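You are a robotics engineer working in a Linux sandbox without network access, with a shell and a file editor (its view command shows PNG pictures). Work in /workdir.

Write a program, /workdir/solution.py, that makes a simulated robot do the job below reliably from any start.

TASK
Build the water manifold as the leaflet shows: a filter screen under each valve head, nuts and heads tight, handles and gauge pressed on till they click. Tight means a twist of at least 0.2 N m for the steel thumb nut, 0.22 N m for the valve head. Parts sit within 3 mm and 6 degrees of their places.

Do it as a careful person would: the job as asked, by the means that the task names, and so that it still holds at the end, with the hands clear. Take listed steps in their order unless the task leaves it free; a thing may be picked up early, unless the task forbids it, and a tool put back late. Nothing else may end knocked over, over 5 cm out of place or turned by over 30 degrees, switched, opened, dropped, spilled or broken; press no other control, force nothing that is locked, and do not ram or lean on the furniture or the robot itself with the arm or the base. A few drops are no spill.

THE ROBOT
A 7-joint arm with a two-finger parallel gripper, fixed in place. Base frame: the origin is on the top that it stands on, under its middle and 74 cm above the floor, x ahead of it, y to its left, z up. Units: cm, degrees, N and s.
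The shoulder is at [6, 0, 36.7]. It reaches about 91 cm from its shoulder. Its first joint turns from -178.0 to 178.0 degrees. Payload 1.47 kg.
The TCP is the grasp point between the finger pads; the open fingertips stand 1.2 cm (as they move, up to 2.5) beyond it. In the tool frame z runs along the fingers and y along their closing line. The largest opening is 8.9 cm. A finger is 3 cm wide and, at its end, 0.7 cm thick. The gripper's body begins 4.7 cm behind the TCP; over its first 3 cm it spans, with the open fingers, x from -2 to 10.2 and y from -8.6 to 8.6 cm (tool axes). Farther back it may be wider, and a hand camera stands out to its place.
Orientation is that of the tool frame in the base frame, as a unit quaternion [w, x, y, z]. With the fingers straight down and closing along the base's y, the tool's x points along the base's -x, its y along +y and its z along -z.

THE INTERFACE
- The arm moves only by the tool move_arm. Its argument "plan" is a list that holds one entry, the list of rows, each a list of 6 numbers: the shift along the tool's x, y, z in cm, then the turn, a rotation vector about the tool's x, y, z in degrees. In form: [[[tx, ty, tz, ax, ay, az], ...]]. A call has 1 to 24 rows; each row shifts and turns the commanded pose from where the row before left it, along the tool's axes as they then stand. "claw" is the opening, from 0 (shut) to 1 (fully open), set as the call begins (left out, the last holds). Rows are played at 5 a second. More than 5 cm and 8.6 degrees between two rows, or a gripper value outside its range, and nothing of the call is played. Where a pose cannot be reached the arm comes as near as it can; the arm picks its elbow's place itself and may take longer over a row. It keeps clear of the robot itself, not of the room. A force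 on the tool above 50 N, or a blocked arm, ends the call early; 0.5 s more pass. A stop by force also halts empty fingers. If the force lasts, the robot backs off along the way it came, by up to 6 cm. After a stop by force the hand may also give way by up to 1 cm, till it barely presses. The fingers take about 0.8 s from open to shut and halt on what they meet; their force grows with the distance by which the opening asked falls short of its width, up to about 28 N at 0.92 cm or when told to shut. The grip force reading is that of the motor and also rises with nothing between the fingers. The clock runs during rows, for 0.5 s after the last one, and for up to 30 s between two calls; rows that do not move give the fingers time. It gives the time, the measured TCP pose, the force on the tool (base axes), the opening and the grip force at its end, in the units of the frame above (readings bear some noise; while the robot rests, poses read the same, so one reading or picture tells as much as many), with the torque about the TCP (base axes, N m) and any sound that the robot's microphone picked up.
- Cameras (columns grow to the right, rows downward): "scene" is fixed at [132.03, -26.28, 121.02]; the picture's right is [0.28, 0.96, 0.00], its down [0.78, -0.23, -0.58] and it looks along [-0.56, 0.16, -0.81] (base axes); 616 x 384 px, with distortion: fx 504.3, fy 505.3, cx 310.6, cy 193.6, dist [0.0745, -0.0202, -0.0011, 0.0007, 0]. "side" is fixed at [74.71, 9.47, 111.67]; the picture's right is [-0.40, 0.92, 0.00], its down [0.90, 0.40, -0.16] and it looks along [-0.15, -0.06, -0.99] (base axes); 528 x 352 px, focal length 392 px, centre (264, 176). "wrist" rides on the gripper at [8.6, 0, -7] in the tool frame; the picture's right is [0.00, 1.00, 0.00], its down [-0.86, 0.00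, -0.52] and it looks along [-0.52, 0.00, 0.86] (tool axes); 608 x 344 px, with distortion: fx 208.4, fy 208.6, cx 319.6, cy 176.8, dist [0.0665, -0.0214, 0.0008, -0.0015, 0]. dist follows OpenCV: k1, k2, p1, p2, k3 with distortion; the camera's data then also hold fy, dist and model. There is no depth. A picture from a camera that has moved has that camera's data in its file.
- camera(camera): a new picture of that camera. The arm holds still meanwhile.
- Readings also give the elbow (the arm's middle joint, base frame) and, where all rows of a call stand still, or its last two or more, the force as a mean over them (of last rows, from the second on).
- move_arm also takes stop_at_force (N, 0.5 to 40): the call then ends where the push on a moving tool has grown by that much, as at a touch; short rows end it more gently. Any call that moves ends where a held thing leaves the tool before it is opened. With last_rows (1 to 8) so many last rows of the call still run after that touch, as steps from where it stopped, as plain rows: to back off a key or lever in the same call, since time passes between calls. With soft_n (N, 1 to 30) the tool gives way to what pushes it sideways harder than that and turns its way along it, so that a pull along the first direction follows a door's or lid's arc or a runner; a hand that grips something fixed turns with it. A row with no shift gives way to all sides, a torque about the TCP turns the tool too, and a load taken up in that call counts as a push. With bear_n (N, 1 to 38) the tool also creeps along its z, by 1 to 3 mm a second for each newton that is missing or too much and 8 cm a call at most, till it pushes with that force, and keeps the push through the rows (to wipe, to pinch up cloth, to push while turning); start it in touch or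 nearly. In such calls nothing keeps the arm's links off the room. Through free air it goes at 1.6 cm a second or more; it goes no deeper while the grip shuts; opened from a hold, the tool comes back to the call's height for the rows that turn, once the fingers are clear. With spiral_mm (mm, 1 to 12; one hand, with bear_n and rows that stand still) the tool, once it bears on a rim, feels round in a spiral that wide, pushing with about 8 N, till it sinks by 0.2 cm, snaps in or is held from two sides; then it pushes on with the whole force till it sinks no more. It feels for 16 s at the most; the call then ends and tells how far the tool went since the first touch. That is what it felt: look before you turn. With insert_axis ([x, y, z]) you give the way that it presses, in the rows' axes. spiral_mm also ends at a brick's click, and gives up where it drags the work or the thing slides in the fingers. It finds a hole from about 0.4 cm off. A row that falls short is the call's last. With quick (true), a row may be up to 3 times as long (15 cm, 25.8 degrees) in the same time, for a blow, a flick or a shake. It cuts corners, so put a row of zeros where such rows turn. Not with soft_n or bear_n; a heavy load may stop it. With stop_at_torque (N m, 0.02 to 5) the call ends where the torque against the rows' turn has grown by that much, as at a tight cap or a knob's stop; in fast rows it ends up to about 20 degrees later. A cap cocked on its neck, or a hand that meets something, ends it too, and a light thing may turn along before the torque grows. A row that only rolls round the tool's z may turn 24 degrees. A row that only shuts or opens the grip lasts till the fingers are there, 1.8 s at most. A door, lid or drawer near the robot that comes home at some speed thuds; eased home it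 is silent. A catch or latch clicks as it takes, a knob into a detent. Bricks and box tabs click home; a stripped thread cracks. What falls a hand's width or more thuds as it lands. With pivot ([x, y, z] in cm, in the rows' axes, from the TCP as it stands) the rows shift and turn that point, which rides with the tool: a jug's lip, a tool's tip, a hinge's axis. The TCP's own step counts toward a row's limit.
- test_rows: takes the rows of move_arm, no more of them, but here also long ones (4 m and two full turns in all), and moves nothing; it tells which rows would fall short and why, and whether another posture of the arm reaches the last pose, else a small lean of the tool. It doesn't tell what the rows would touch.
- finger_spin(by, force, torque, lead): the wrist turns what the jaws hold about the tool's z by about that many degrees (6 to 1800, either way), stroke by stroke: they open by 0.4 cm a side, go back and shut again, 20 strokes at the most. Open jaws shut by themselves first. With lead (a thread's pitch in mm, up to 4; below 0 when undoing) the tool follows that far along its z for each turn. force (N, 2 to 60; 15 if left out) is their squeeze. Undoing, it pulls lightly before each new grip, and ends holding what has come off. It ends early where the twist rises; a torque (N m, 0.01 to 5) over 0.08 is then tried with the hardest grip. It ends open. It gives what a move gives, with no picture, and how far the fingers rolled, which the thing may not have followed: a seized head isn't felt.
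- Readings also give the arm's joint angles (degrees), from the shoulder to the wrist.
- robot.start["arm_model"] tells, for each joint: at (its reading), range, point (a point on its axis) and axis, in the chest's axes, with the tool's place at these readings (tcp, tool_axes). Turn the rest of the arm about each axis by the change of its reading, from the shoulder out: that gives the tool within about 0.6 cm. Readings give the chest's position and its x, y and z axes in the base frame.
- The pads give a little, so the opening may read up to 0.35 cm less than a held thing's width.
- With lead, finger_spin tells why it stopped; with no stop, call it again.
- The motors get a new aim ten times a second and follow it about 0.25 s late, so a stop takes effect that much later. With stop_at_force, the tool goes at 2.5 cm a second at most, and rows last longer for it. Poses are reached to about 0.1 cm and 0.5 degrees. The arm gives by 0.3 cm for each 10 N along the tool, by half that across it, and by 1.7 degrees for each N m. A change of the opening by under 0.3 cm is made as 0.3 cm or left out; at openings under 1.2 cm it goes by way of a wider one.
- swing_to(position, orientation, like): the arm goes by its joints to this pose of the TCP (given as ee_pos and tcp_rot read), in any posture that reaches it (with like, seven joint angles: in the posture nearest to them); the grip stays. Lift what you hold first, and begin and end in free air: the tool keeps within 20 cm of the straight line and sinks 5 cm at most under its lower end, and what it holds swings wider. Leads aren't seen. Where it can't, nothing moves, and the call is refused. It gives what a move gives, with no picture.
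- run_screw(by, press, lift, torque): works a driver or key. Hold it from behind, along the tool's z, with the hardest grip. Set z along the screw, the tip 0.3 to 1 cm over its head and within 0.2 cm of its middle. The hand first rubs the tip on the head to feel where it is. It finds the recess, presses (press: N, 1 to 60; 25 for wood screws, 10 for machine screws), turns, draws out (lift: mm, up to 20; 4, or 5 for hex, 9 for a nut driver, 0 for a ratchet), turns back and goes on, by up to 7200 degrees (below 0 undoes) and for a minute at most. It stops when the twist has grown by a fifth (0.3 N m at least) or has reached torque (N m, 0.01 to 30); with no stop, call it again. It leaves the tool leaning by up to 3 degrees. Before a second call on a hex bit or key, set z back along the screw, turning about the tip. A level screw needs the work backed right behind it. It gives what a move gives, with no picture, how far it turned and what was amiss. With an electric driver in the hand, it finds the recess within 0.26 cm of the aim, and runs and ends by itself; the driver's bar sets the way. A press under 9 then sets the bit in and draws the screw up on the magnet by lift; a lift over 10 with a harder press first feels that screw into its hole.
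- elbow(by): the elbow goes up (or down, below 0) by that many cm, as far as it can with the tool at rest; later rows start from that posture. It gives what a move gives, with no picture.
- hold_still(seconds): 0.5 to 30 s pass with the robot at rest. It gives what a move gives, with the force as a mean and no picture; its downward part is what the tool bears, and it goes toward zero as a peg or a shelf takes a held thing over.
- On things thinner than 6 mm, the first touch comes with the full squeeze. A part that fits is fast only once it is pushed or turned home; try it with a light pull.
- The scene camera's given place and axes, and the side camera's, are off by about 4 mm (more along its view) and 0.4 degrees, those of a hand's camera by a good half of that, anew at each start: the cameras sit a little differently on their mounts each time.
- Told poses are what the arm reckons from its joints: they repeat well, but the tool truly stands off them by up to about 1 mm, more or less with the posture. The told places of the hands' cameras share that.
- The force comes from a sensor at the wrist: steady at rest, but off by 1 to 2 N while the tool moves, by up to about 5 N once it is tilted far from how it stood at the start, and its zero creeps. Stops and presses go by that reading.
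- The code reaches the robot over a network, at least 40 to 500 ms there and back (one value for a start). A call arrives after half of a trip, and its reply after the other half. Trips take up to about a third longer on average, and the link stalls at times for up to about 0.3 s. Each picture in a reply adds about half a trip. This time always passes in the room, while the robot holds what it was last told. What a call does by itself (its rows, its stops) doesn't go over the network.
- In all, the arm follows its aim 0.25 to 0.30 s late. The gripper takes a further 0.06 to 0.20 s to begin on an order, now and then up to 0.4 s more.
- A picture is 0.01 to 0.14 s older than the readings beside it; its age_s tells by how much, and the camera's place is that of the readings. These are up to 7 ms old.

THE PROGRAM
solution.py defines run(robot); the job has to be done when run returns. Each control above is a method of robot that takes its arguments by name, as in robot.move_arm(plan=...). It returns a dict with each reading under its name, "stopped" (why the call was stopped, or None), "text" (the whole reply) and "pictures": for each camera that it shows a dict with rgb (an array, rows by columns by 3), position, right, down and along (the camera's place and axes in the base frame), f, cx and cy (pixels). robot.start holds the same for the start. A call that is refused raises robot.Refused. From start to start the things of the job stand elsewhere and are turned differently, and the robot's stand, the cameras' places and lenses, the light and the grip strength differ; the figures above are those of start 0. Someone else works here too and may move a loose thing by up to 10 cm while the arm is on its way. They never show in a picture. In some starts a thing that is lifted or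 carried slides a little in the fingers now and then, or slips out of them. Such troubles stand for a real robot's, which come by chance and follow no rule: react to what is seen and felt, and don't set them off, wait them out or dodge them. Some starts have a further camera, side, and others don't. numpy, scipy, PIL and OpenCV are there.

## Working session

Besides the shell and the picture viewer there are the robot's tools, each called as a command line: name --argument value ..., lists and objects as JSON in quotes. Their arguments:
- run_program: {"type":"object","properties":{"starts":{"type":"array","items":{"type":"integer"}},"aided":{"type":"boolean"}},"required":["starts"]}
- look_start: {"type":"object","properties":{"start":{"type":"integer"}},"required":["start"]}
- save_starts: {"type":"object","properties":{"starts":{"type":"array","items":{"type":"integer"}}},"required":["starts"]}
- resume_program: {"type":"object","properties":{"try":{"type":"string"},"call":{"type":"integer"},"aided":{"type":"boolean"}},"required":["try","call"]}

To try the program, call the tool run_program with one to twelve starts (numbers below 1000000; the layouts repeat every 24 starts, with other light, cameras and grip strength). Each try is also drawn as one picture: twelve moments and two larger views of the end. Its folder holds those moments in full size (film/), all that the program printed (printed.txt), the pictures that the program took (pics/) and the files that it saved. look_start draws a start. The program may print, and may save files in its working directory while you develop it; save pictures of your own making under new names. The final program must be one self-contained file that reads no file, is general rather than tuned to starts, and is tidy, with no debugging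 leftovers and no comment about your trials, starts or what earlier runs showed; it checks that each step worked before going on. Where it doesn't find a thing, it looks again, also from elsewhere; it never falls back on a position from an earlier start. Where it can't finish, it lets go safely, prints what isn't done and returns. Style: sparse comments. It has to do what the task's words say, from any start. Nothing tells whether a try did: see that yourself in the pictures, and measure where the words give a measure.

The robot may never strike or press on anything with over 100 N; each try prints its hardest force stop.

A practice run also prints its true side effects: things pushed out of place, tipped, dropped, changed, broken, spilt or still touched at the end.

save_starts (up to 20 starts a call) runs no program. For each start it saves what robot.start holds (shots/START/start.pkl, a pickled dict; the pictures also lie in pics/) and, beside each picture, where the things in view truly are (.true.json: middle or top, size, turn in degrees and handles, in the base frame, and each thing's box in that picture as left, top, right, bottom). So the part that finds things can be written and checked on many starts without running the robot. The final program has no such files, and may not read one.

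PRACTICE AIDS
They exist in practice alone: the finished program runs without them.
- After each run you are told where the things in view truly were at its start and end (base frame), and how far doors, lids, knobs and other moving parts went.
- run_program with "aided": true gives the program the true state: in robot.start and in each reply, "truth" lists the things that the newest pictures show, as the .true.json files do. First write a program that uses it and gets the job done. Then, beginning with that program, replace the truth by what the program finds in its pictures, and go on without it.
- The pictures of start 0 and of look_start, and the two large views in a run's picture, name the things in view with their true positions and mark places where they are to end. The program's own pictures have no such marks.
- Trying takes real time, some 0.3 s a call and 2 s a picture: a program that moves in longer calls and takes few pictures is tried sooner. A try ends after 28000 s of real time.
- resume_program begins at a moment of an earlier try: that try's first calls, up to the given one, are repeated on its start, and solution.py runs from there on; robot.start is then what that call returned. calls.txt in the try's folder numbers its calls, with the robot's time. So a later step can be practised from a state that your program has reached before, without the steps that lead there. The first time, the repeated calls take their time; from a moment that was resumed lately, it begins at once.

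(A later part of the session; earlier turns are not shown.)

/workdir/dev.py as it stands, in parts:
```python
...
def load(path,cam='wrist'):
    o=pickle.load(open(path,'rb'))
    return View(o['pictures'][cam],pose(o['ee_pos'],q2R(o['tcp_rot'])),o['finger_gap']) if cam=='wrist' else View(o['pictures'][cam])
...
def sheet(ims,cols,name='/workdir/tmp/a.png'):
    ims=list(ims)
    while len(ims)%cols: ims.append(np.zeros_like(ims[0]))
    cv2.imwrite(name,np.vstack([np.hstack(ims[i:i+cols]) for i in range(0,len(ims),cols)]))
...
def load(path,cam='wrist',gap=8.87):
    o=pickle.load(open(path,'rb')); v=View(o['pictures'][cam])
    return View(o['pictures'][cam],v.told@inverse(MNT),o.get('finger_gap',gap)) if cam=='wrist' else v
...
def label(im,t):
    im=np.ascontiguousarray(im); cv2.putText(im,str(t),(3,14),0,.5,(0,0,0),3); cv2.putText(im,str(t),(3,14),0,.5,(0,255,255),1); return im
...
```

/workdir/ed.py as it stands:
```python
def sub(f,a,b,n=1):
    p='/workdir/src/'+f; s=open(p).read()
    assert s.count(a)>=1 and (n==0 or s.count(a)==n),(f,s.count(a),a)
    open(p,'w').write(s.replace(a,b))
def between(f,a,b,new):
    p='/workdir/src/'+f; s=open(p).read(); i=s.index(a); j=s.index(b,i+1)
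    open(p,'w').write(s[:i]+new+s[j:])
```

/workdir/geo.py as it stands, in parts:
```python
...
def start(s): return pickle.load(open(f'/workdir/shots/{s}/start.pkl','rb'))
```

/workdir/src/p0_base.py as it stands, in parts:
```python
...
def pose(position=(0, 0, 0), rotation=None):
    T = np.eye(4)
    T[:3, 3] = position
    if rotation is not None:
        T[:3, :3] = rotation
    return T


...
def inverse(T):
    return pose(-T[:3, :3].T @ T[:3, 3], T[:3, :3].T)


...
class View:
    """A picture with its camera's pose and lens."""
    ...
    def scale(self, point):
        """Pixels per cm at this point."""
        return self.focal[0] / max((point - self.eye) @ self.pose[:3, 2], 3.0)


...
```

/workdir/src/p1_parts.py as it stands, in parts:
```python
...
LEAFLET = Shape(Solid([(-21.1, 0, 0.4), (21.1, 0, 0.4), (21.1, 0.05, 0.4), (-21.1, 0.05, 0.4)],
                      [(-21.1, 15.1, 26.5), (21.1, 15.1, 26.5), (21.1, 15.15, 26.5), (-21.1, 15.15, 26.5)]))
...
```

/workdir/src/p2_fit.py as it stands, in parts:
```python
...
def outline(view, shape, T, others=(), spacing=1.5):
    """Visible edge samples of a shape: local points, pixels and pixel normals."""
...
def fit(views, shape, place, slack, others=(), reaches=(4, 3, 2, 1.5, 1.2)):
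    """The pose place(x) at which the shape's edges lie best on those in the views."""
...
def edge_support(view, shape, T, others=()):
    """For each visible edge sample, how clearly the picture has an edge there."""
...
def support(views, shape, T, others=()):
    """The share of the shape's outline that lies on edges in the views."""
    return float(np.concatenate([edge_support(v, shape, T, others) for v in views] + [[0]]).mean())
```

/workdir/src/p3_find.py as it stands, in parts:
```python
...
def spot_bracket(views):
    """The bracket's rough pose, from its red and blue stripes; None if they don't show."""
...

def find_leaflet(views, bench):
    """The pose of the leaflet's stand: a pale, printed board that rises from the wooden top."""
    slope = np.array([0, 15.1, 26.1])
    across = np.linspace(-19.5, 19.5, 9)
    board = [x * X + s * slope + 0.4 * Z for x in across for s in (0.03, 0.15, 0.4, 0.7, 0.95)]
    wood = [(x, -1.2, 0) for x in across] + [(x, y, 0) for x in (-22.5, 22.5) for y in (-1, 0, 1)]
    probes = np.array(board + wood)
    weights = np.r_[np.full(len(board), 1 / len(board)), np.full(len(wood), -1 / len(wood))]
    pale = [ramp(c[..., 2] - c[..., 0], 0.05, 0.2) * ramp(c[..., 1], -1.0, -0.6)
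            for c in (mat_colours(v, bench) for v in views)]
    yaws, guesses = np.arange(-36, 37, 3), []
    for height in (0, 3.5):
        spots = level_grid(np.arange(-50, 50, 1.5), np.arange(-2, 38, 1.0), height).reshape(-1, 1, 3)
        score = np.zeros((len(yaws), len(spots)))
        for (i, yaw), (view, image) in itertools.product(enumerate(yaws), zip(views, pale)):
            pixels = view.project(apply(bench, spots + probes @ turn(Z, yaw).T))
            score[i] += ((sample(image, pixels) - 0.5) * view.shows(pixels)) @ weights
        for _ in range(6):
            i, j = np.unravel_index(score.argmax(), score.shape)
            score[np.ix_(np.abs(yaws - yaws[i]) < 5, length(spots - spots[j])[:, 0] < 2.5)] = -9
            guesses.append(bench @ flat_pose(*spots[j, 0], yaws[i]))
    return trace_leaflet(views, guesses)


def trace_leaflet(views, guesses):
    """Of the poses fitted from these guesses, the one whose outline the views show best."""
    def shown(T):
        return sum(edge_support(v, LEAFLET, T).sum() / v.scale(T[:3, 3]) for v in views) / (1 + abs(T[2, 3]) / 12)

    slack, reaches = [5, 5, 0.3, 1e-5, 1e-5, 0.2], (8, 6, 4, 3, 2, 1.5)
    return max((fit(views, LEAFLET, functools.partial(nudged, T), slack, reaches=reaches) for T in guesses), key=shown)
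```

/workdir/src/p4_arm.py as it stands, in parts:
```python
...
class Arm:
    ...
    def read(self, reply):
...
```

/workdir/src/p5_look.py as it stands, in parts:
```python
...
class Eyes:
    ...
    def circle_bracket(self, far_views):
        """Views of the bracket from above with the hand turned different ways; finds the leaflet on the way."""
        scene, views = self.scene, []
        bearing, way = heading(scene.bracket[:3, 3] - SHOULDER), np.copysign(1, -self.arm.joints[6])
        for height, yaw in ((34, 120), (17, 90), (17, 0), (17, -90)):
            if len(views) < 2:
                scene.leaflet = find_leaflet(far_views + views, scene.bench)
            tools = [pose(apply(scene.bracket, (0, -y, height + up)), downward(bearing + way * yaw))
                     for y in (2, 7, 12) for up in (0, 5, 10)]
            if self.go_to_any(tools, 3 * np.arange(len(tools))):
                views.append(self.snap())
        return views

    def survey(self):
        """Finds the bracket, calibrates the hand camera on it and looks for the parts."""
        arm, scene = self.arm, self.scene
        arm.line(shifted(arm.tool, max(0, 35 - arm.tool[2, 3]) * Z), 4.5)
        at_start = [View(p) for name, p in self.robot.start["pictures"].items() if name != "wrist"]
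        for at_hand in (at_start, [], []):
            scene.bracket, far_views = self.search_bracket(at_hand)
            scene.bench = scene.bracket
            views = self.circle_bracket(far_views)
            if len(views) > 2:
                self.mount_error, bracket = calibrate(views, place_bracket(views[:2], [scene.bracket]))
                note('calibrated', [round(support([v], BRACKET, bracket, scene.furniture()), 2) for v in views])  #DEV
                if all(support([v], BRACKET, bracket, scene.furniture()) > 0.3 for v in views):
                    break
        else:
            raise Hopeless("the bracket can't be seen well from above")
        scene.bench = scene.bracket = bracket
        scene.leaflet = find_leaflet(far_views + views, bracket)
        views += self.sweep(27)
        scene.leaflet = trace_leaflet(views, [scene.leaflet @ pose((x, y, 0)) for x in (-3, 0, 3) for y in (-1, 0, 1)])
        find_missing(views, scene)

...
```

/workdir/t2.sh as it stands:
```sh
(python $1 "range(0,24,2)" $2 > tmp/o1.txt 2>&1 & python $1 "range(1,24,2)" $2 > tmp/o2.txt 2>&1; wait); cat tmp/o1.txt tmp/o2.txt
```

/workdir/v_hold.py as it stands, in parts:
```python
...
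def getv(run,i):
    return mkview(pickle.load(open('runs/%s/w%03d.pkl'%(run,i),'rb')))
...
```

```bash
cd /workdir && cat src/p7_job.py src/devtools.py src/devhead.py; cat v_hold.py; cat lg.sh
```

```text
# ---------------------------------------------------------------- handling the parts

class Hands:
    """Takes parts up, puts them in place and fastens them."""

    def __init__(self, robot, scene, arm, eyes, planner):
        self.robot, self.scene, self.arm, self.eyes, self.planner = robot, scene, arm, eyes, planner

    def check_hold(self):
        arm = self.arm
        if arm.load and (arm.opening < arm.load[0].kind.width / 2 or "left the tool" in arm.stopped):
            thing, hold = arm.load
            thing.pose, arm.load = arm.tool @ hold, None
            self.scene.forget(thing)
            raise Trouble(f"the {thing.kind.name} slipped out of the fingers")

    def go(self, joints, opening=None):
        arrived = self.arm.travel(joints, opening)
        self.check_hold()
        if not arrived:
            raise Trouble("the arm didn't get to its place")

    def rise(self, height):
        self.arm.line(shifted(self.arm.tool, height * Z), 1.5)
        self.check_hold()

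    def lower(self, tool, slowly, beyond, force):
        """Goes down to a pose and beyond it, till something is in the way; tells how far above the pose it ends."""
        arm = self.arm
        for _ in range(4):
            before = arm.tool[2, 3] - tool[2, 3]
            above, near = shifted(tool, before * Z), shifted(tool, min(slowly, before) * Z)
            way = straight(arm.tool, above) + straight(above, near, 1.5) + straight(near, shifted(tool, -beyond * Z), 0.15)
            through = arm.follow(way, stop_at_force=force)
            self.check_hold()
            short = arm.tool[2, 3] - tool[2, 3]
            say('lower', arm, short, (arm.tool - tool)[:2, 3])  #DEV
            if through or short < 0.2 or short > before - 0.15 or "blocked" in arm.stopped:
                break
        return short

    def take(self, thing, grasp):
        arm, kind = self.arm, thing.kind
        self.go(grasp.joints, grasp.opening)
        T = self.eyes.recheck(thing)
        tool, thing.pose = T @ inverse(thing.pose) @ grasp.tool, T
        thing.missed.append(tool)
        if self.lower(tool, 0.45, 0, 5) > 0.35:
            raise Trouble(f"the fingers don't get round the {kind.name}")
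        if arm.stopped:
            self.rise(tip_depth(kind.width) - tip_depth(arm.opening))
        arm.grip(0)
        say('shut', arm)  #DEV
        if not -0.65 < arm.opening - kind.width < 0.5:
            arm.grip(grasp.opening)
            raise Trouble(f"the {kind.name} doesn't sit well in the jaws")
        thing.missed.clear()
        arm.load = thing, shifted(grasp.hold, (inverse(arm.tool) @ tool)[:3, 3] * (1, 0, 1))
        self.rise(ABOVE)
        say('lifted', arm)  #DEV
        self.eyes.measure_hold(self.eyes.snap())

    def carry(self, goal):
        """Brings the load above one of the goal's poses; returns that pose and a view from there."""
        placing = self.planner.placing(*self.arm.load, goal, self.arm.joints)
        if placing is None:
            raise Trouble("the part can't be put there as it is held")
        self.go(placing.joints)
        say('carried', self.arm)  #DEV
        view = self.eyes.snap()
        self.eyes.measure_hold(view)
        return placing.pose, view

    def release(self):
        arm = self.arm
        thing, hold = arm.load
        thing.pose, arm.load = arm.tool @ hold, None
        arm.grip(thing.kind.width + 1.4)
        say('released', arm)  #DEV
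        self.rise(ABOVE)

    def set_down(self, goal):
        T = self.carry(goal)[0]
        thing, hold = self.arm.load
        if self.lower(T @ inverse(hold), 0.6, 0.4, 3) > 0.8:
            raise Trouble("something lies where the part was to be put down")
        self.release()

    def insert(self, seat):
        """Puts the load into its seat, given in the bracket's frame, and lets go of it."""
        arm, scene = self.arm, self.scene
        kind = arm.load[0].kind
        for attempt in range(4):
            T, view = self.carry(self.planner.seat_goal(kind, scene.bracket @ seat))
            seen = self.eyes.align(view, T[:3, 3], [(kind.shape, arm.tool @ arm.load[1])])
            if self.enter(seen @ inverse(scene.bracket) @ T, attempt > 0):
                return self.release()
            self.rise(3)
        raise Trouble(f"the {kind.name} doesn't go into its seat")

    def enter(self, T, feel):
        """Lowers the load to this pose, feeling for the seat if it catches on the rim; tells whether it went in."""
        arm = self.arm
        thing, hold = arm.load
        kind, tool = thing.kind, T @ inverse(hold)
        depth = kind.rim - T[2, 3]
        beyond, allowed = 0.4, min(depth / 2, 0.35)
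        if kind is SCREENS:
            beyond = np.clip(apply(tool, fingertips(kind.width))[:, 2].min() - 7.05, 0, 0.8)
        short = self.lower(tool, depth + 0.5, beyond, 8 if kind in (HOT, COLD) else 3)
        if short > depth + 0.5:
            return False
        if kind.thread or short > allowed:
            before, short = short, self.bear(tool, soft_n=1)
            if allowed < short < before - 0.25:
                short = self.bear(tool, soft_n=1)
        if short > allowed + 0.1 * bool(kind.thread) or kind.thread and feel:
            short = self.bear(tool, spiral_mm=4)
        return self.start_thread() if kind.thread else short < allowed

    def bear(self, tool, **options):
        arm = self.arm
        arm.play([STILL] * 7, bear_n=6, insert_axis=(-arm.tool[2, :3]).tolist(), **options)
        self.check_hold()
        say('bear %s' % options, arm, (arm.tool - tool)[:3, 3], angle(arm.tool[:3, 2], tool[:3, 2]))  #DEV
        return arm.tool[2, 3] - tool[2, 3]

    def start_thread(self):
        """Turns the load onto its thread; tells whether it then resists a light pull."""
        arm = self.arm
        thing, hold = arm.load
        axis = pose((arm.tool @ hold)[:3, 3])
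        turns = [axis @ flat_pose(0, 0, 0, -a) @ inverse(axis) @ arm.tool for a in np.linspace(0, 180, 23)[1:]]
        arm.follow(turns, bear_n=4, stop_at_torque=0.15)
        self.check_hold()
        say('turned', arm)  #DEV
        thing.turned, height = 180, arm.tool[2, 3]
        arm.line(shifted(arm.tool, 0.9 * Z), 0.08, stop_at_force=6)
        self.check_hold()
        say('pulled', arm, arm.tool[2, 3] - height)  #DEV
        return arm.tool[2, 3] < height + 0.4

    def hover(self, thing, opening):
        """Goes above a seated part, the fingers straight down."""
        kind = thing.kind
        hold = inverse(pose((0, 0, kind.band[0] + tip_depth(kind.width)), downward(0)))
        goal = Goal(np.array([flat_pose(*thing.pose[:3, 3], yaw) for yaw in YAWS]), 0, False)
        placing = self.planner.placing(thing, hold, goal, self.arm.joints)
        if placing is None:
            raise Trouble(f"the hand has no room over the {kind.name}")
        self.go(placing.joints, opening)
        return (placing.pose @ inverse(hold))[:3, :3]

    def tighten(self, thing, seat):
        arm, kind = self.arm, thing.kind
        rotation = self.hover(thing, kind.width + 1.4)
        centre = self.eyes.confirm(thing, seat)[:3, 3]
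        if self.lower(pose(centre + (kind.band[0] + tip_depth(kind.width)) * Z, rotation), 0.3, 0, 5) > 0.3:
            raise Trouble(f"the fingers don't get round the {kind.name}")
        whole = 3600 * (kind.entered - kind.home) / kind.thread.lead
        for _ in range(6):
            reply = arm.read(self.robot.finger_spin(by=720, lead=kind.thread.lead, torque=kind.thread.torque))
            say('spin', arm)  #DEV
            thing.turned += reply["fingers rolled"]
            if arm.stopped or thing.turned > 1.3 * whole:
                break
        arm.grip(kind.width + 1.4)
        self.rise(ABOVE)
        if "torque asked for" not in arm.stopped or thing.turned < 0.6 * whole:
            raise Trouble(f"the {kind.name} didn't run down its thread and come tight")

    def press(self, thing, seat, clicks):
        """Pushes on the part's rim with the fingertips, harder and harder, till it clicks."""
        arm, kind = self.arm, thing.kind
        opening = 2.6 if kind is GAUGES else 1.6
        rotation = self.hover(thing, opening)
        centre = self.eyes.confirm(thing, seat)[:3, 3]
        self.lower(pose(centre + (kind.band[1] + tip_depth(opening)) * Z, rotation), 0.6, 0.6, 3)
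        rest = arm.force
        for _ in range(14):
            sideways, missing = (arm.force - rest) * (1, 1, 0), 44 - (arm.force - rest)[2]
            if arm.clicks > clicks or missing < 2:
                break
            arm.line(shifted(arm.tool, sideways / 150 - min(0.25, missing / 30) * Z), 0.13)
            say('press', arm)  #DEV
        self.rise(3.5)
        if arm.clicks == clicks:
            raise Trouble(f"the {kind.name} didn't click")

    def recover(self):
        """Gets the hand empty and clear of everything."""
        arm = self.arm
        for tilt in (0, 0, 0) if arm.load and arm.load[0].kind.long else (0, 90, -90, 0, 180):
            with contextlib.suppress(Trouble):
                self.rise(np.clip(16 - arm.tool[2, 3], 0, 4 if arm.load else 8))
                if not arm.load:
                    return
                return self.set_down(self.planner.rest_goal(arm.load[0], tilt, 0))
        raise Hopeless("the part in the hand can't be put down")

    def withdraw(self):
        """Lowers what may still be held till it rests, lets go and takes the hand up."""
        arm = self.arm
        with contextlib.suppress(Trouble):
            if arm.load:
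                self.lower(shifted(arm.tool, -arm.tool[2, 3] * Z), 15, 0, 3)
                self.release()
        arm.travel(arm.raised(arm.joints, 16))


# ---------------------------------------------------------------- the job

PORTS = [(x, y) for y in (BAR_Y, -BAR_Y) for x in (PORT_X, -PORT_X)]
STEPS = ([(HOT, 0, BAR_Y), (COLD, 0, -BAR_Y)]
         + [(kind, x, 0) for kind in (CLAMPS, NUTS) for x in (STUD_X, -STUD_X)]
         + [(kind, x, y) for kind in (SCREENS, HEADS) for x, y in PORTS]
         + [(REDS if y > 0 else BLUES, x, y) for x, y in PORTS]
         + [(GAUGES, 0, -BAR_Y)])


class Job:
    def __init__(self, robot):
        self.scene = Scene()
        self.arm = Arm(robot, self.scene)
        self.eyes = Eyes(robot, self.arm, self.scene)
        self.planner = Planner(self.arm, self.scene)
        self.hands = Hands(robot, self.scene, self.arm, self.eyes, self.planner)

    def seat(self, kind, x, y):
        """A seat in the bracket's frame; ports go with their bar as it lies."""
        if y and not kind.long:
            bar, = self.scene.of(HOT if y > 0 else COLD)
            x, y, _ = apply(inverse(self.scene.bracket) @ bar.pose, (x, 0, PORT_TOP))
        return flat_pose(x, y, 0, 90 * (kind is CLAMPS))

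    def mount(self, kind, seat):
        scene, hands, clicks = self.scene, self.hands, self.arm.clicks
        for _ in range(10):
            thing = None
            try:
                thing = self.eyes.locate(kind, apply(scene.bracket @ seat, kind.entered * Z))
                if not sits(kind, inverse(scene.bracket @ seat) @ thing.pose):
                    grasp = self.planner.plan(thing, scene.bracket @ seat)
                    note('  plan', grasp.cost, 'final' if grasp.goal.final else angle(grasp.goal.poses[0][:3, 2], Z), 'tilt', angle(grasp.tool[:3, 2], -Z), 'open', grasp.opening, 'at', apply(inverse(scene.bracket), thing.pose[:3, 3]), angle(thing.pose[:3, 2], Z))  #DEV
                    hands.take(thing, grasp)
                    if not grasp.goal.final:
                        hands.set_down(grasp.goal)
                        continue
                    hands.insert(seat)
                if kind.thread:
                    hands.tighten(thing, seat)
                elif kind in (REDS, BLUES, GAUGES):
                    hands.press(thing, seat, clicks)
                thing.pose[2, 3] = kind.home
                self.eyes.confirm(thing, seat)
                thing.fitted = True
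                return
            except Trouble as trouble:
                print(f"Trying again: {trouble}")
                say('TROUBLE ' + str(trouble), self.arm)  #DEV
                if thing:
                    thing.failures += 1
                hands.recover()
                if isinstance(trouble, Displaced):
                    self.eyes.refind_bracket()
        raise Hopeless(f"the {kind.name} can't be fitted")


def run(robot):
    robot = Counting(robot)  #DEV
    job, steps = Job(robot), list(STEPS)
    try:
        resumed(job, steps)  #DEV
        job.eyes.survey()
        while steps:
            kind, x, y = steps[0]
            checkpoint(job, steps)  #DEV
            job.mount(kind, job.seat(kind, x, y))
            print(f"Fitted: {kind.name}")
            del steps[0]
    except (Hopeless, robot.Refused) as reason:
        print(f"Stopping: {reason}")
    finally:
        job.hands.withdraw()
        print("Not done: " + ", ".join(kind.name for kind, _, _ in steps) if steps else "The manifold is built.")
        say('END %d left' % len(steps), job.arm)  #DEV

import pickle, time, glob, resource
VIEWS=[]; TRUTH=[]; T0=time.time(); JOB=[None]
np.set_printoptions(suppress=True,linewidth=200)
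class Counting:
    def __init__(s,robot):
        s.robot,s.n,s.Refused,s.start,s.ck=robot,0,robot.Refused,robot.start,None
        if 'arm_model' not in robot.start:
            r=robot.hold_still(seconds=.5)
            cks=[pickle.load(open(f,'rb')) for f in glob.glob('/workdir/runs/*/ck*.pkl')]
            s.ck=min(cks,key=lambda c:abs(c['t']-r['t'])/100+length(c['pos']-r['ee_pos']))
            s.start={**s.ck['start'],**r}; s.n=s.ck['call']+1
    def __getattr__(s,name):
        def call(**k):
            s.n+=1; r=getattr(s.robot,name)(**k)
            pickle.dump((s.n,name,k,{a:b for a,b in r.items() if a not in('pictures','truth')}),open('trace.pkl','ab'))
            return r
        return call
def checkpoint(job,steps):
    sc,r=job.scene,job.arm.robot; i=len(STEPS)-len(steps)
    note('== step',i,steps[0][0].name,steps[0][1:],'call',r.n,'t',job.arm.reply['t'],'wall',round(time.time()-T0),'cpu',round(time.process_time()),'mem',resource.getrusage(0).ru_maxrss//1000,'things',len(sc.things))
    pickle.dump(dict(t=job.arm.reply['t'],pos=job.arm.tool[:3,3],call=r.n,step=i,start={k:v for k,v in r.start.items() if k!='pictures'},err=job.eyes.mount_error,bench=sc.bench,bracket=sc.bracket,leaflet=sc.leaflet,things=[(t.kind.name,t.pose,t.fitted) for t in sc.things]),open('ck%02d.pkl'%i,'wb'))
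def resumed(job,steps):
    JOB[0]=job; c=job.arm.robot.ck
    if c is None: return
    K={k.name:k for f in FAMILIES for k in f}; sc=job.scene
    sc.bench,sc.bracket,sc.leaflet,job.eyes.mount_error=c['bench'],c['bracket'],c['leaflet'],c['err']
    for n,T,f in c['things']: sc.things.append(Thing(K[n],T)); sc.things[-1].fitted=f
    del steps[:c['step']]; job.eyes.survey=lambda:None
def keep_view(eyes,view,reply):
    TRUTH[:]=reply.get('truth') or []; sc=eyes.scene; load=eyes.arm.load
    d=dict(truth=reply.get('truth'),png=cv2.imencode('.png',view.rgb)[1],told=view.told,pose=view.pose,tool=view.tool,gap=eyes.arm.opening,joints=eyes.arm.joints,t=eyes.arm.reply['t'],focal=view.focal,centre=view.centre,dist=view.dist,bench=sc.bench,bracket=sc.bracket,leaflet=sc.leaflet,
      things=[(t.kind.name,t.pose,t.fitted) for t in sc.things],load=(sc.things.index(load[0]),load[1]) if load else None)
    pickle.dump(d,open('w%03d.pkl'%len(VIEWS),'wb')); VIEWS.append(0)
def versus(T,frame=None):
    if not TRUTH: return ''
    t=min(TRUTH,key=lambda t:length(t['centre']-T[:3,3])); d=t['centre']-T[:3,3]
    if length(d)>3: return '?'
    return '%s %s tilt %s/%.0f'%(t['name'][-6:],np.round(d if frame is None else d@frame[:3,:3],2),t['tilt'],angle(T[:3,2],Z))
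def note(*a):
    print('%3d'%(len(VIEWS)-1),*[np.round(x,2) if isinstance(x,(np.ndarray,float)) else x for x in a],file=open('log.txt','a'))
def say(tag,arm,*more):
    r=arm.reply; B=arm.scene.bracket
    note('    '+tag,*more,'t',r['t'],'B',apply(inverse(B),r['ee_pos']) if B is not None else '','F',r['force'],'gap',r['finger_gap'],(r['stopped'] or '').split(';')[0].replace('the force on the tool changed by as much as was asked','touch'),*['%s: %s'%(k,r[k]) for k in r if k in('heard','fingers rolled') or 'first touch' in k])
import os; os.environ['OPENBLAS_NUM_THREADS']='1'; os.environ['OMP_NUM_THREADS']='1'
import cv2; cv2.setNumThreads(1)
from dev import *
K={k.name:k for f in FAMILIES for k in f}
def getv(run,i):
    return mkview(pickle.load(open('runs/%s/w%03d.pkl'%(run,i),'rb')))
if __name__=='__main__':
  ims=[]
  for i in eval(sys.argv[2]):
    v=getv(sys.argv[1],i); d=v.d; im=np.ascontiguousarray(v.rgb[:,:,::-1])
    for j,(n,T,f) in enumerate(d['things']):
        held=d['load'] and d['load'][0]==j
        if held: T=v.tool@d['load'][1]
        if (T[:3,3]-v.eye)@v.pose[:3,2]>5 and (held or len(sys.argv)>3):
          for u in outline(v,K[n].shape,T,spacing=3)[1]: im[int(round(u[1])),int(round(u[0]))]=(0,255,0) if held else (255,0,255)
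    ims.append(label(im,i))
  if os.path.exists('tmp/a.png'): os.remove('tmp/a.png')
  sheet(ims,2 if len(ims)<5 else 3)
#!/bin/sh
# lg.sh run from to : log of steps from..to
awk -v a=$2 -v b=${3:-$2} '/== step/{s=$4} s>=a && s<=b' runs/$1/log.txt | sed 's/  */ /g; s/stopped in row/row/' | cut -c1-170
```

```bash
cd /workdir && cat dev.py ed.py && ls runs | tr '\n' ' ' && cat tmp/o1.txt tmp/o2.txt; df -h /workdir | tail -1
```

```text
exec(open("/workdir/src/devhead.py").read())
import pickle,glob,sys,time
note=say=lambda *a:None; versus=lambda *a:""
for f in sorted(glob.glob('/workdir/src/p*.py')): exec(compile(open(f).read(),f,'exec'))
def q2R(q): return Rotation.from_quat([q[1],q[2],q[3],q[0]]).as_matrix()
def load(path,cam='wrist'):
    o=pickle.load(open(path,'rb'))
    return View(o['pictures'][cam],pose(o['ee_pos'],q2R(o['tcp_rot'])),o['finger_gap']) if cam=='wrist' else View(o['pictures'][cam])
def crop(v,items,centre=None,half=None,out=450,col=(0,255,0),img=None,grid=False):
    img=v.rgb if img is None else img
    if centre is None:
        uv=np.vstack([v.project(apply(T,s.corners)) for s,T in items]); centre=(uv.min(0)+uv.max(0))/2; half=half or (uv.max(0)-uv.min(0)).max()/2+8
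    k=out/(2*half); M=np.array([[k,0,out/2-k*centre[0]],[0,k,out/2-k*centre[1]]])
    im=cv2.warpAffine(np.ascontiguousarray(img[:,:,::-1]),M,(out,out),flags=cv2.INTER_CUBIC)
    for s,T in items:
        e,f=s.visible_edges(apply(inverse(T),v.eye),4/k/v.scale(T[:3,3]))
        for u in v.project(apply(T,s.edge_points(e,f)[0])):
            u=M@[*u,1]
            if 0<=u[0]<out-1 and 0<=u[1]<out-1: im[int(round(u[1])),int(round(u[0]))]=col
    return im
def sheet(ims,cols,name='/workdir/tmp/a.png'):
    ims=list(ims)
    while len(ims)%cols: ims.append(np.zeros_like(ims[0]))
    cv2.imwrite(name,np.vstack([np.hstack(ims[i:i+cols]) for i in range(0,len(ims),cols)]))
def ortho(v,T,xr,yr,k=40,grid=1):
    xs=np.arange(xr[0],xr[1],1/k); ys=np.arange(yr[1],yr[0],-1/k); G=np.stack([*np.meshgrid(xs,ys),np.zeros((len(ys),len(xs)))],-1)
    uv=v.project(apply(T,G)).astype(np.float32); im=cv2.remap(np.ascontiguousarray(v.rgb[:,:,::-1]),uv[...,0],uv[...,1],cv2.INTER_CUBIC)
    for x in np.arange(np.ceil(xr[0]/grid)*grid,xr[1],grid):
        cv2.putText(im,'%g'%x,(int((x-xr[0])*k)-6,12),0,.4,(0,255,0),1)
        for y in np.arange(np.ceil(yr[0]/grid)*grid,yr[1],grid): cv2.drawMarker(im,(int(round((x-xr[0])*k)),int(round((yr[1]-y)*k))),(0,255,0),0,5)
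    for y in np.arange(np.ceil(yr[0]/grid)*grid,yr[1],grid): cv2.putText(im,'%g'%y,(0,int((yr[1]-y)*k)+4),0,.4,(0,255,0),1)
    return im
MNT=pose((8.55,0,-7.03),frame((-0.5166,0,0.8562),Y))
def load(path,cam='wrist',gap=8.87):
    o=pickle.load(open(path,'rb')); v=View(o['pictures'][cam])
    return View(o['pictures'][cam],v.told@inverse(MNT),o.get('finger_gap',gap)) if cam=='wrist' else v
import os
def mkview(d,err=None):
    T=d['told']; v=View(dict(rgb=d['rgb'] if 'rgb' in d else cv2.imdecode(d['png'],1),position=T[:3,3],right=T[:3,0],down=T[:3,1],along=T[:3,2],f=d['focal'][0],fy=d['focal'][1],cx=d['centre'][0],cy=d['centre'][1],dist=d['dist']),d['tool'],d['gap'])
    v.pose=d['pose'] if err is None else v.told@err; v.d=d
    return v
def loadrun(path):
    ds=[pickle.load(open(f,'rb')) for f in sorted(glob.glob(path+'/w*.pkl'))]
    err=inverse(ds[-1]['told'])@ds[-1]['pose']
    return [mkview(d,err) for d in ds]
def label(im,t):
    im=np.ascontiguousarray(im); cv2.putText(im,str(t),(3,14),0,.5,(0,0,0),3); cv2.putText(im,str(t),(3,14),0,.5,(0,255,255),1); return im
def best(V,p,n=4,r=1.5):
    c=[]; p=np.array(p,float)
    for v in V:
        u=v.project(p); m=r*v.scale(p)
        if (p-v.eye)@v.pose[:3,2]>0 and all(v.shows(u+np.array(d)) for d in((0,0),(m,0),(-m,0),(0,m),(0,-m))): c.append((-v.scale(p),len(c),v))
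    return [x[2] for x in sorted(c)[:n]]
def sub(f,a,b,n=1):
    p='/workdir/src/'+f; s=open(p).read()
    assert s.count(a)>=1 and (n==0 or s.count(a)==n),(f,s.count(a),a)
    open(p,'w').write(s.replace(a,b))
def between(f,a,b,new):
    p='/workdir/src/'+f; s=open(p).read(); i=s.index(a); j=s.index(b,i+1)
    open(p,'w').write(s[:i]+new+s[j:])
004_start0 005_start0 006_start0 008_start0 008_start14 008_start21 008_start23 009_start0 010_start0 011_start0 012_start0 013_start0 014_start0 015_start24 015_start25 015_start27 015_start28 015_start29 015_start30 015_start31 015_start32 015_start33 015_start34 015_start35 015_start36 016_start26 016_start37 016_start39 016_start40 016_start41 016_start42 016_start43 016_start44 016_start46 017_start0 017_start10 017_start3 017_start6 018_start1 018_start11 018_start14 018_start15 018_start21 018_start22 018_start23 018_start4 018_start5 018_start7 018_start8 018_start9 019_start4 020_start4 021_start2 0 [-0.1  0.9  0.4] [ 0.3  1.3 -0.5] [-0.1  0.1 -0.1] 0.0 0.77 7
2 [-1.7  3.  -0.3] [ 9.9 -1.2 -0.6] [-3.1  0.5 -0.8] 0.9 0.14 7
4 [-1.1 -0.6  0.1] [ 0.2 -4.2 -0.4] [-0.4 -0.6  0.4] 0.3 0.84 8
6 [-1.1  0.7 -0.3] [-1.   0.4  0. ] [-1. -0. -0.] 0.0 0.82 7
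8 [ 0.3  0.8 -0.1] [ 0.3  0.8 -0.1] [0.1 0.2 0.2] 0.2 0.69 7
10 [-1.4  0.5 -0. ] [-1.  -0.1 -0.2] [-1.1  0.1 -0.1] 0.1 0.74 7
12 [-7.1 -0.4 -0.3] [-7.6  0.3 -0.6] [ 2.5  0.1 -0.1] 0.1 0.5 7
14 [-6.8  0.1 -0.2] [-6.8  0.1 -0.2] [ 2.5  0.2 -0.2] 0.1 0.48 8
16 [-0.1  0.5 -0.5] [-0.2  0.1 -0.2] [ 0.   0.2 -0.2] 0.1 0.68 8
18 [-0.5  0.8  0.3] [-0.1  0.   0.6] [-0.  0. -0.] 0.1 0.77 7
20 [-2.9 -0.4 -0.2] [-3.   0.1 -0.1] [-3.  0. -0.] 0.1 0.73 7
22 [-0.5  0.6  0.2] [-6.8 -2.8  3.5] [-0.   0.1 -0.1] 0.0 0.78 7
1 [-0.1 -1.1 -0.1] [ 0.8 -4.3 -0. ] [-0.  -0.2  0.2] -0.0 0.86 7
3 [0.2 0.6 0.2] [0.2 0.7 0.1] [-0.1 -0.1  0.1] -0.1 0.65 7
5 [-0.6  0.7 -0.2] [-0.6  0.7 -0.2] [0. 0. 0.] 0.1 0.75 7
7 [ 0.9  0.5 -0. ] [ 0.9  0.4 -0.4] [ 0.7  0.1 -0.1] 0.1 0.7 8
9 [0.2 0.5 0.1] [0.2 0.5 0.1] [ 0.   0.1 -0.1] 0.2 0.8 7
11 [0.1 0.  0.5] [0.1 0.  0.5] [0.1 0.  0. ] 0.0 0.86 7
13 [0.5 1.3 0.2] [0.6 1.2 0.3] [ 0.1  0.1 -0.1] 0.2 0.68 7
15 [-6.   5.1 -0.5] [-4.2  1.4 -0.7] [-3.9  1.  -0.4] 0.7 0.29 8
17 [-0.  -0.4 -0.3] [ 0.6  0.5 -0.9] [ 0.   0.1 -0. ] 0.1 0.82 7
19 [0.3 0.7 0. ] [0.3 0.7 0.1] [ 4.5 -0.3  0.3] 0.0 0.73 7
21 [ 0.3  0.4 -0.1] [0.2 0.2 0. ] [0.1 0.  0. ] 0.1 0.79 7
23 [ 0.3  0.2 -0.4] [0.1 0.2 0.2] [ 0.1  0.1 -0.1] 0.1 0.82 7
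/dev/vda        252G  3.6G   78G   5% /
```

```bash
cd /workdir && cat > t13.py <<'E'
from v_hold import *
np.set_printoptions(precision=1,suppress=True)
ims=[]
for L in eval(sys.argv[1]):
    run=[r for r in sorted(glob.glob('runs/01[5678]_*')) if int(r.split('start')[1])%24==L][-1][5:]
    n=min(13,len(glob.glob(f'runs/{run}/w*.pkl'))); W=[getv(run,i) for i in range(n)]; d=W[-1].d; err=inverse(d['told'])@d['pose']
    st=pickle.load(open(f'shots/{L}/start.pkl','rb')); V=[View(st['pictures']['scene'])]; rough=spot_bracket(V); t0=time.time()
    A=find_leaflet(V,rough)
    for v in W: v.pose=v.told@err
    B=find_leaflet(V+W[:4],d['bracket'])
    print(L,run)
    for v in (V[0],W[0],W[1]):
        im=np.ascontiguousarray(v.rgb[:,:,::-1])
        for T,c in ((A,(0,0,255)),(B,(0,255,0)),(d['leaflet'],(255,0,255))):
            for u in outline(v,LEAFLET,T,spacing=3)[1]: cv2.circle(im,(int(u[0]),int(u[1])),1,c,-1)
        ims.append(label(cv2.resize(im,(560,330)),L))
sheet(ims,3)
E
python t13.py "[12,14,15]"
```

```text
12 015_start36
14 018_start14
15 018_start15
```

View /workdir/tmp/a.png

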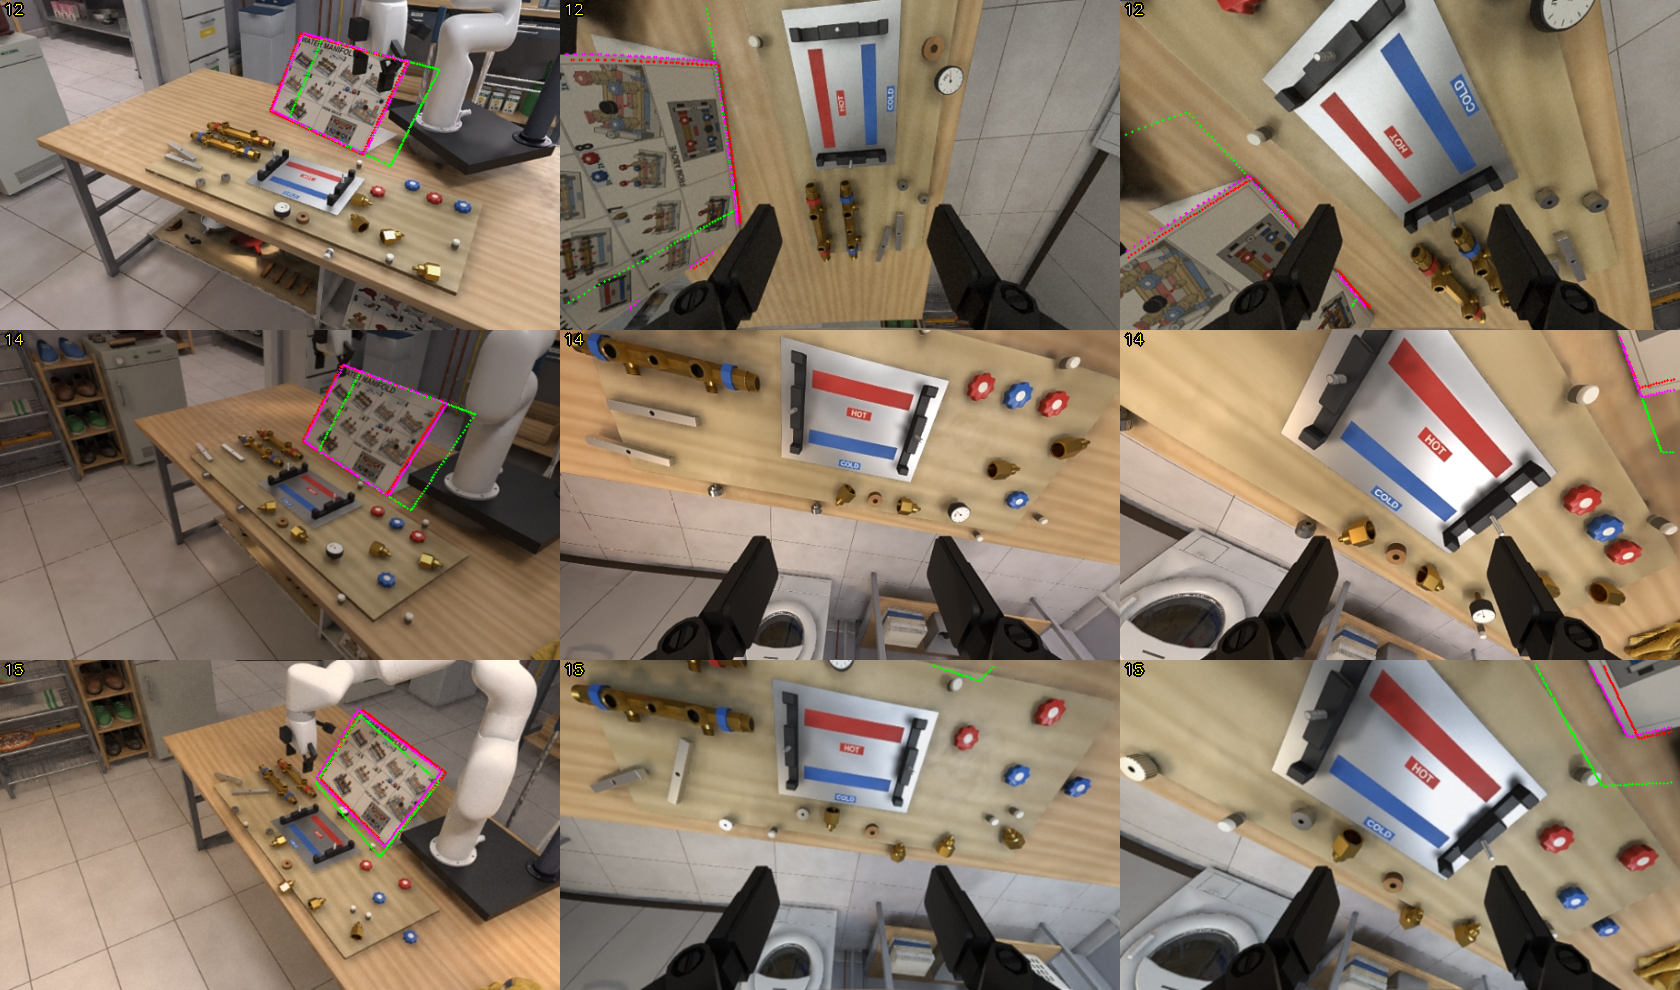

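```bash
cd /workdir && cat > tmp/e.py <<'E'
from ed import *
between('p3_find.py','def find_leaflet','    slope = np.array','''def leaflet_guesses(views, bench):
    """Likely poses of the leaflet's stand: a pale, printed board that rises from the wooden top."""
''')
s=open('/workdir/src/p3_find.py').read()
i=s.index('    return trace_leaflet(views, guesses)')
s=s[:i]+'''    return guesses


def find_leaflet(views, bench, former=None):
    """The leaflet's pose whose outline the views show best."""
    def shown(T):
        return sum(edge_support(v, LEAFLET, T).sum() / v.scale(T[:3, 3]) for v in views) / (1 + abs(T[2, 3]) / 8)

    def fitted(T):
        slack = [5, 5, 0.03 if T[2, 3] < 1 else 0.3, 1e-5, 1e-5, 0.2]
        return fit(views, LEAFLET, functools.partial(nudged, T), slack, reaches=(8, 6, 4, 3, 2, 1.5))

    best = max(map(fitted, leaflet_guesses(views, bench) + [former] * (former is not None)), key=shown)
    return max((fitted(best @ pose((x, 0, 0))) for x in range(-12, 13, 2)), key=shown)
'''
open('/workdir/src/p3_find.py','w').write(s)
sub('p5_look.py','find_leaflet(far_views + views, scene.bench)','find_leaflet(far_views + views, scene.bench, scene.leaflet)')
sub('p5_look.py','find_leaflet(far_views + views, bracket)','find_leaflet(far_views + views, bracket, scene.leaflet)')
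sub('p5_look.py','trace_leaflet(views, [scene.leaflet @ pose((x, y, 0)) for x in (-3, 0, 3) for y in (-1, 0, 1)])','find_leaflet(views, bracket, scene.leaflet)')
E
PYTHONPATH=. python tmp/e.py
cat > t12.py <<'E'
from v_hold import *
np.set_printoptions(precision=1,suppress=True)
for L in eval(sys.argv[1]):
    run=[r for r in sorted(glob.glob('runs/01[5678]_*')) if int(r.split('start')[1])%24==L][-1][5:]
    n=min(13,len(glob.glob(f'runs/{run}/w*.pkl'))); W=[getv(run,i) for i in range(n)]; d=W[-1].d; err=inverse(d['told'])@d['pose']
    st=pickle.load(open(f'shots/{L}/start.pkl','rb')); V=[View(st['pictures']['scene'])]; rough=spot_bracket(V); t0=time.time()
    if rough is None: rough=d['bracket']; print('nospot')
    A=[find_leaflet(V,rough)]; A.append(find_leaflet(V+W[:1],rough,A[-1]))
    for v in W: v.pose=v.told@err
    A.append(find_leaflet(V+W[:4],d['bracket'],A[-1]))
    T=find_leaflet(W,d['bracket'],A[-1])
    print(L,*[(inverse(T)@a)[:3,3] for a in A],T[2,3].round(1),round(support(W,LEAFLET,T),2),round(time.time()-t0),(inverse(d['bracket'])@T)[:3,3])
E
sh t2.sh t12.py
```

```text
0 [0.9 1.3 0. ] [0.1 1.2 0. ] [-0.1  0.  -0. ] -0.0 0.77 17 [-11.1  18.2  -0. ]
2 [37.1 -0.6 -0. ] [37.1 -0.7 -0. ] [36.1 -0.3 -0. ] 0.0 0.17 18 [-11.3   6.7   0. ]
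4 [-1.2 -0.4 -0.2] [-1.2 -0.4 -0.2] [ 0.1  0.2 -0.2] 0.2 0.85 17 [-4.3 19.8  0.2]
6 [-1.1  0.6 -0. ] [-1.   0.4 -0. ] [-0.9 -0.  -0. ] 0.0 0.82 17 [-2.6 21.1  0. ]
8 [ 0.4  0.9 -0.1] [ 0.4  0.9 -0.1] [ 0.3  0.5 -0.1] 0.1 0.69 18 [-13.9  18.9   0.1]
10 [-1.5  0.6 -0.1] [-1.  -0.1 -0.1] [-1.1  0.1 -0.1] 0.1 0.74 17 [-4.5 22.2  0.1]
12 [ 0.6 -0.8 -0. ] [ 0.1 -0.1 -0. ] [ 0.  0. -0.] -0.0 0.73 17 [-13.5  27.9  -0. ]
14 [-0.8 -0.1 -0.1] [-0.8 -0.  -0.1] [-0.8  0.2 -0.1] 0.1 0.8 17 [-7.8 19.6  0.1]
16 [-0.3  0.  -0.1] [-0.2  0.  -0.1] [ 0.   0.1 -0.1] 0.0 0.72 18 [-3.9 17.   0. ]
18 [-1.   1.6 -0. ] [-0.8  1.2  0. ] [-0.  0. -0.] 0.1 0.77 17 [-8.6 20.4  0.1]
20 [-1.8 -0.6 -0.1] [-1.9  0.  -0.1] [-1.9  0.  -0. ] 0.1 0.8 17 [ 1.6 21.1  0.1]
22 [-21.3   0.9  -0. ] [-21.4   0.2  -0. ] [-0.   0.1 -0. ] 0.0 0.78 18 [-3.5 20.2  0. ]
1 [-0.  -1.2  0. ] [ 0.4 -4.3  0. ] [-0.5 -0.   0. ] -0.0 0.86 17 [-4.2 21.7 -0. ]
3 [0.2 0.7 0. ] [0.2 0.8 0. ] [-0.1 -0.1  0. ] -0.0 0.64 18 [ 0.8 21.  -0. ]
5 [-0.6  0.5 -0.1] [-0.6  0.5 -0.1] [-0.   0.1 -0. ] 0.1 0.73 18 [-12.2  18.6   0.1]
7 [ 1.8  0.5 -0. ] [ 1.7  0.2 -0. ] [ 1.7  0.  -0. ] 0.0 0.78 18 [ 4.  19.9  0. ]
9 [-0.   0.8 -0.1] [-0.   0.8 -0.1] [ 0.   0.1 -0.1] 0.1 0.81 18 [-7.7 20.5  0.1]
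11 [-1.   0.7 -0. ] [-0.9  0.6  0. ] [ 0.1 -0.   0. ] 0.0 0.86 18 [ 7.2 18.2  0. ]
13 [ 0.   1.7 -0.1] [ 0.2  1.6 -0.1] [ 0.1  0.1 -0.1] 0.1 0.69 16 [-1.6 21.2  0.1]
15 [ 0.8  1.  -0. ] [ 0.8  1.  -0. ] [ 0.8  0.4 -0. ] 0.0 0.78 17 [-5.6 18.3  0. ]
17 [-0.3 -0.6 -0. ] [ 0.1 -0.1 -0.1] [ 0.1  0.  -0. ] 0.0 0.81 17 [ 4.8 21.3  0. ]
19 [ 0.3  0.8 -0. ] [ 0.3  0.8 -0. ] [0.6 0.  0. ] 0.0 0.73 17 [-3.5 22.1  0. ]
21 [ 0.3  0.4 -0.1] [ 0.3  0.4 -0.1] [ 0.1  0.1 -0. ] 0.1 0.79 18 [-3.3 19.4  0.1]
23 [-0.1 -0.2 -0. ] [ 0.1  0.3 -0. ] [ 0.  0. -0.] 0.0 0.82 17 [ 2.1 20.5  0. ]
```

```bash
cd /workdir && sed -i "s/B=find_leaflet(V+W\[:4\],d\['bracket'\])/B=find_leaflet(V+W[:4],d['bracket'],A)/" t13.py && python t13.py "[22,2,1]"
```

```text
22 018_start22
2 016_start26
1 018_start1
```

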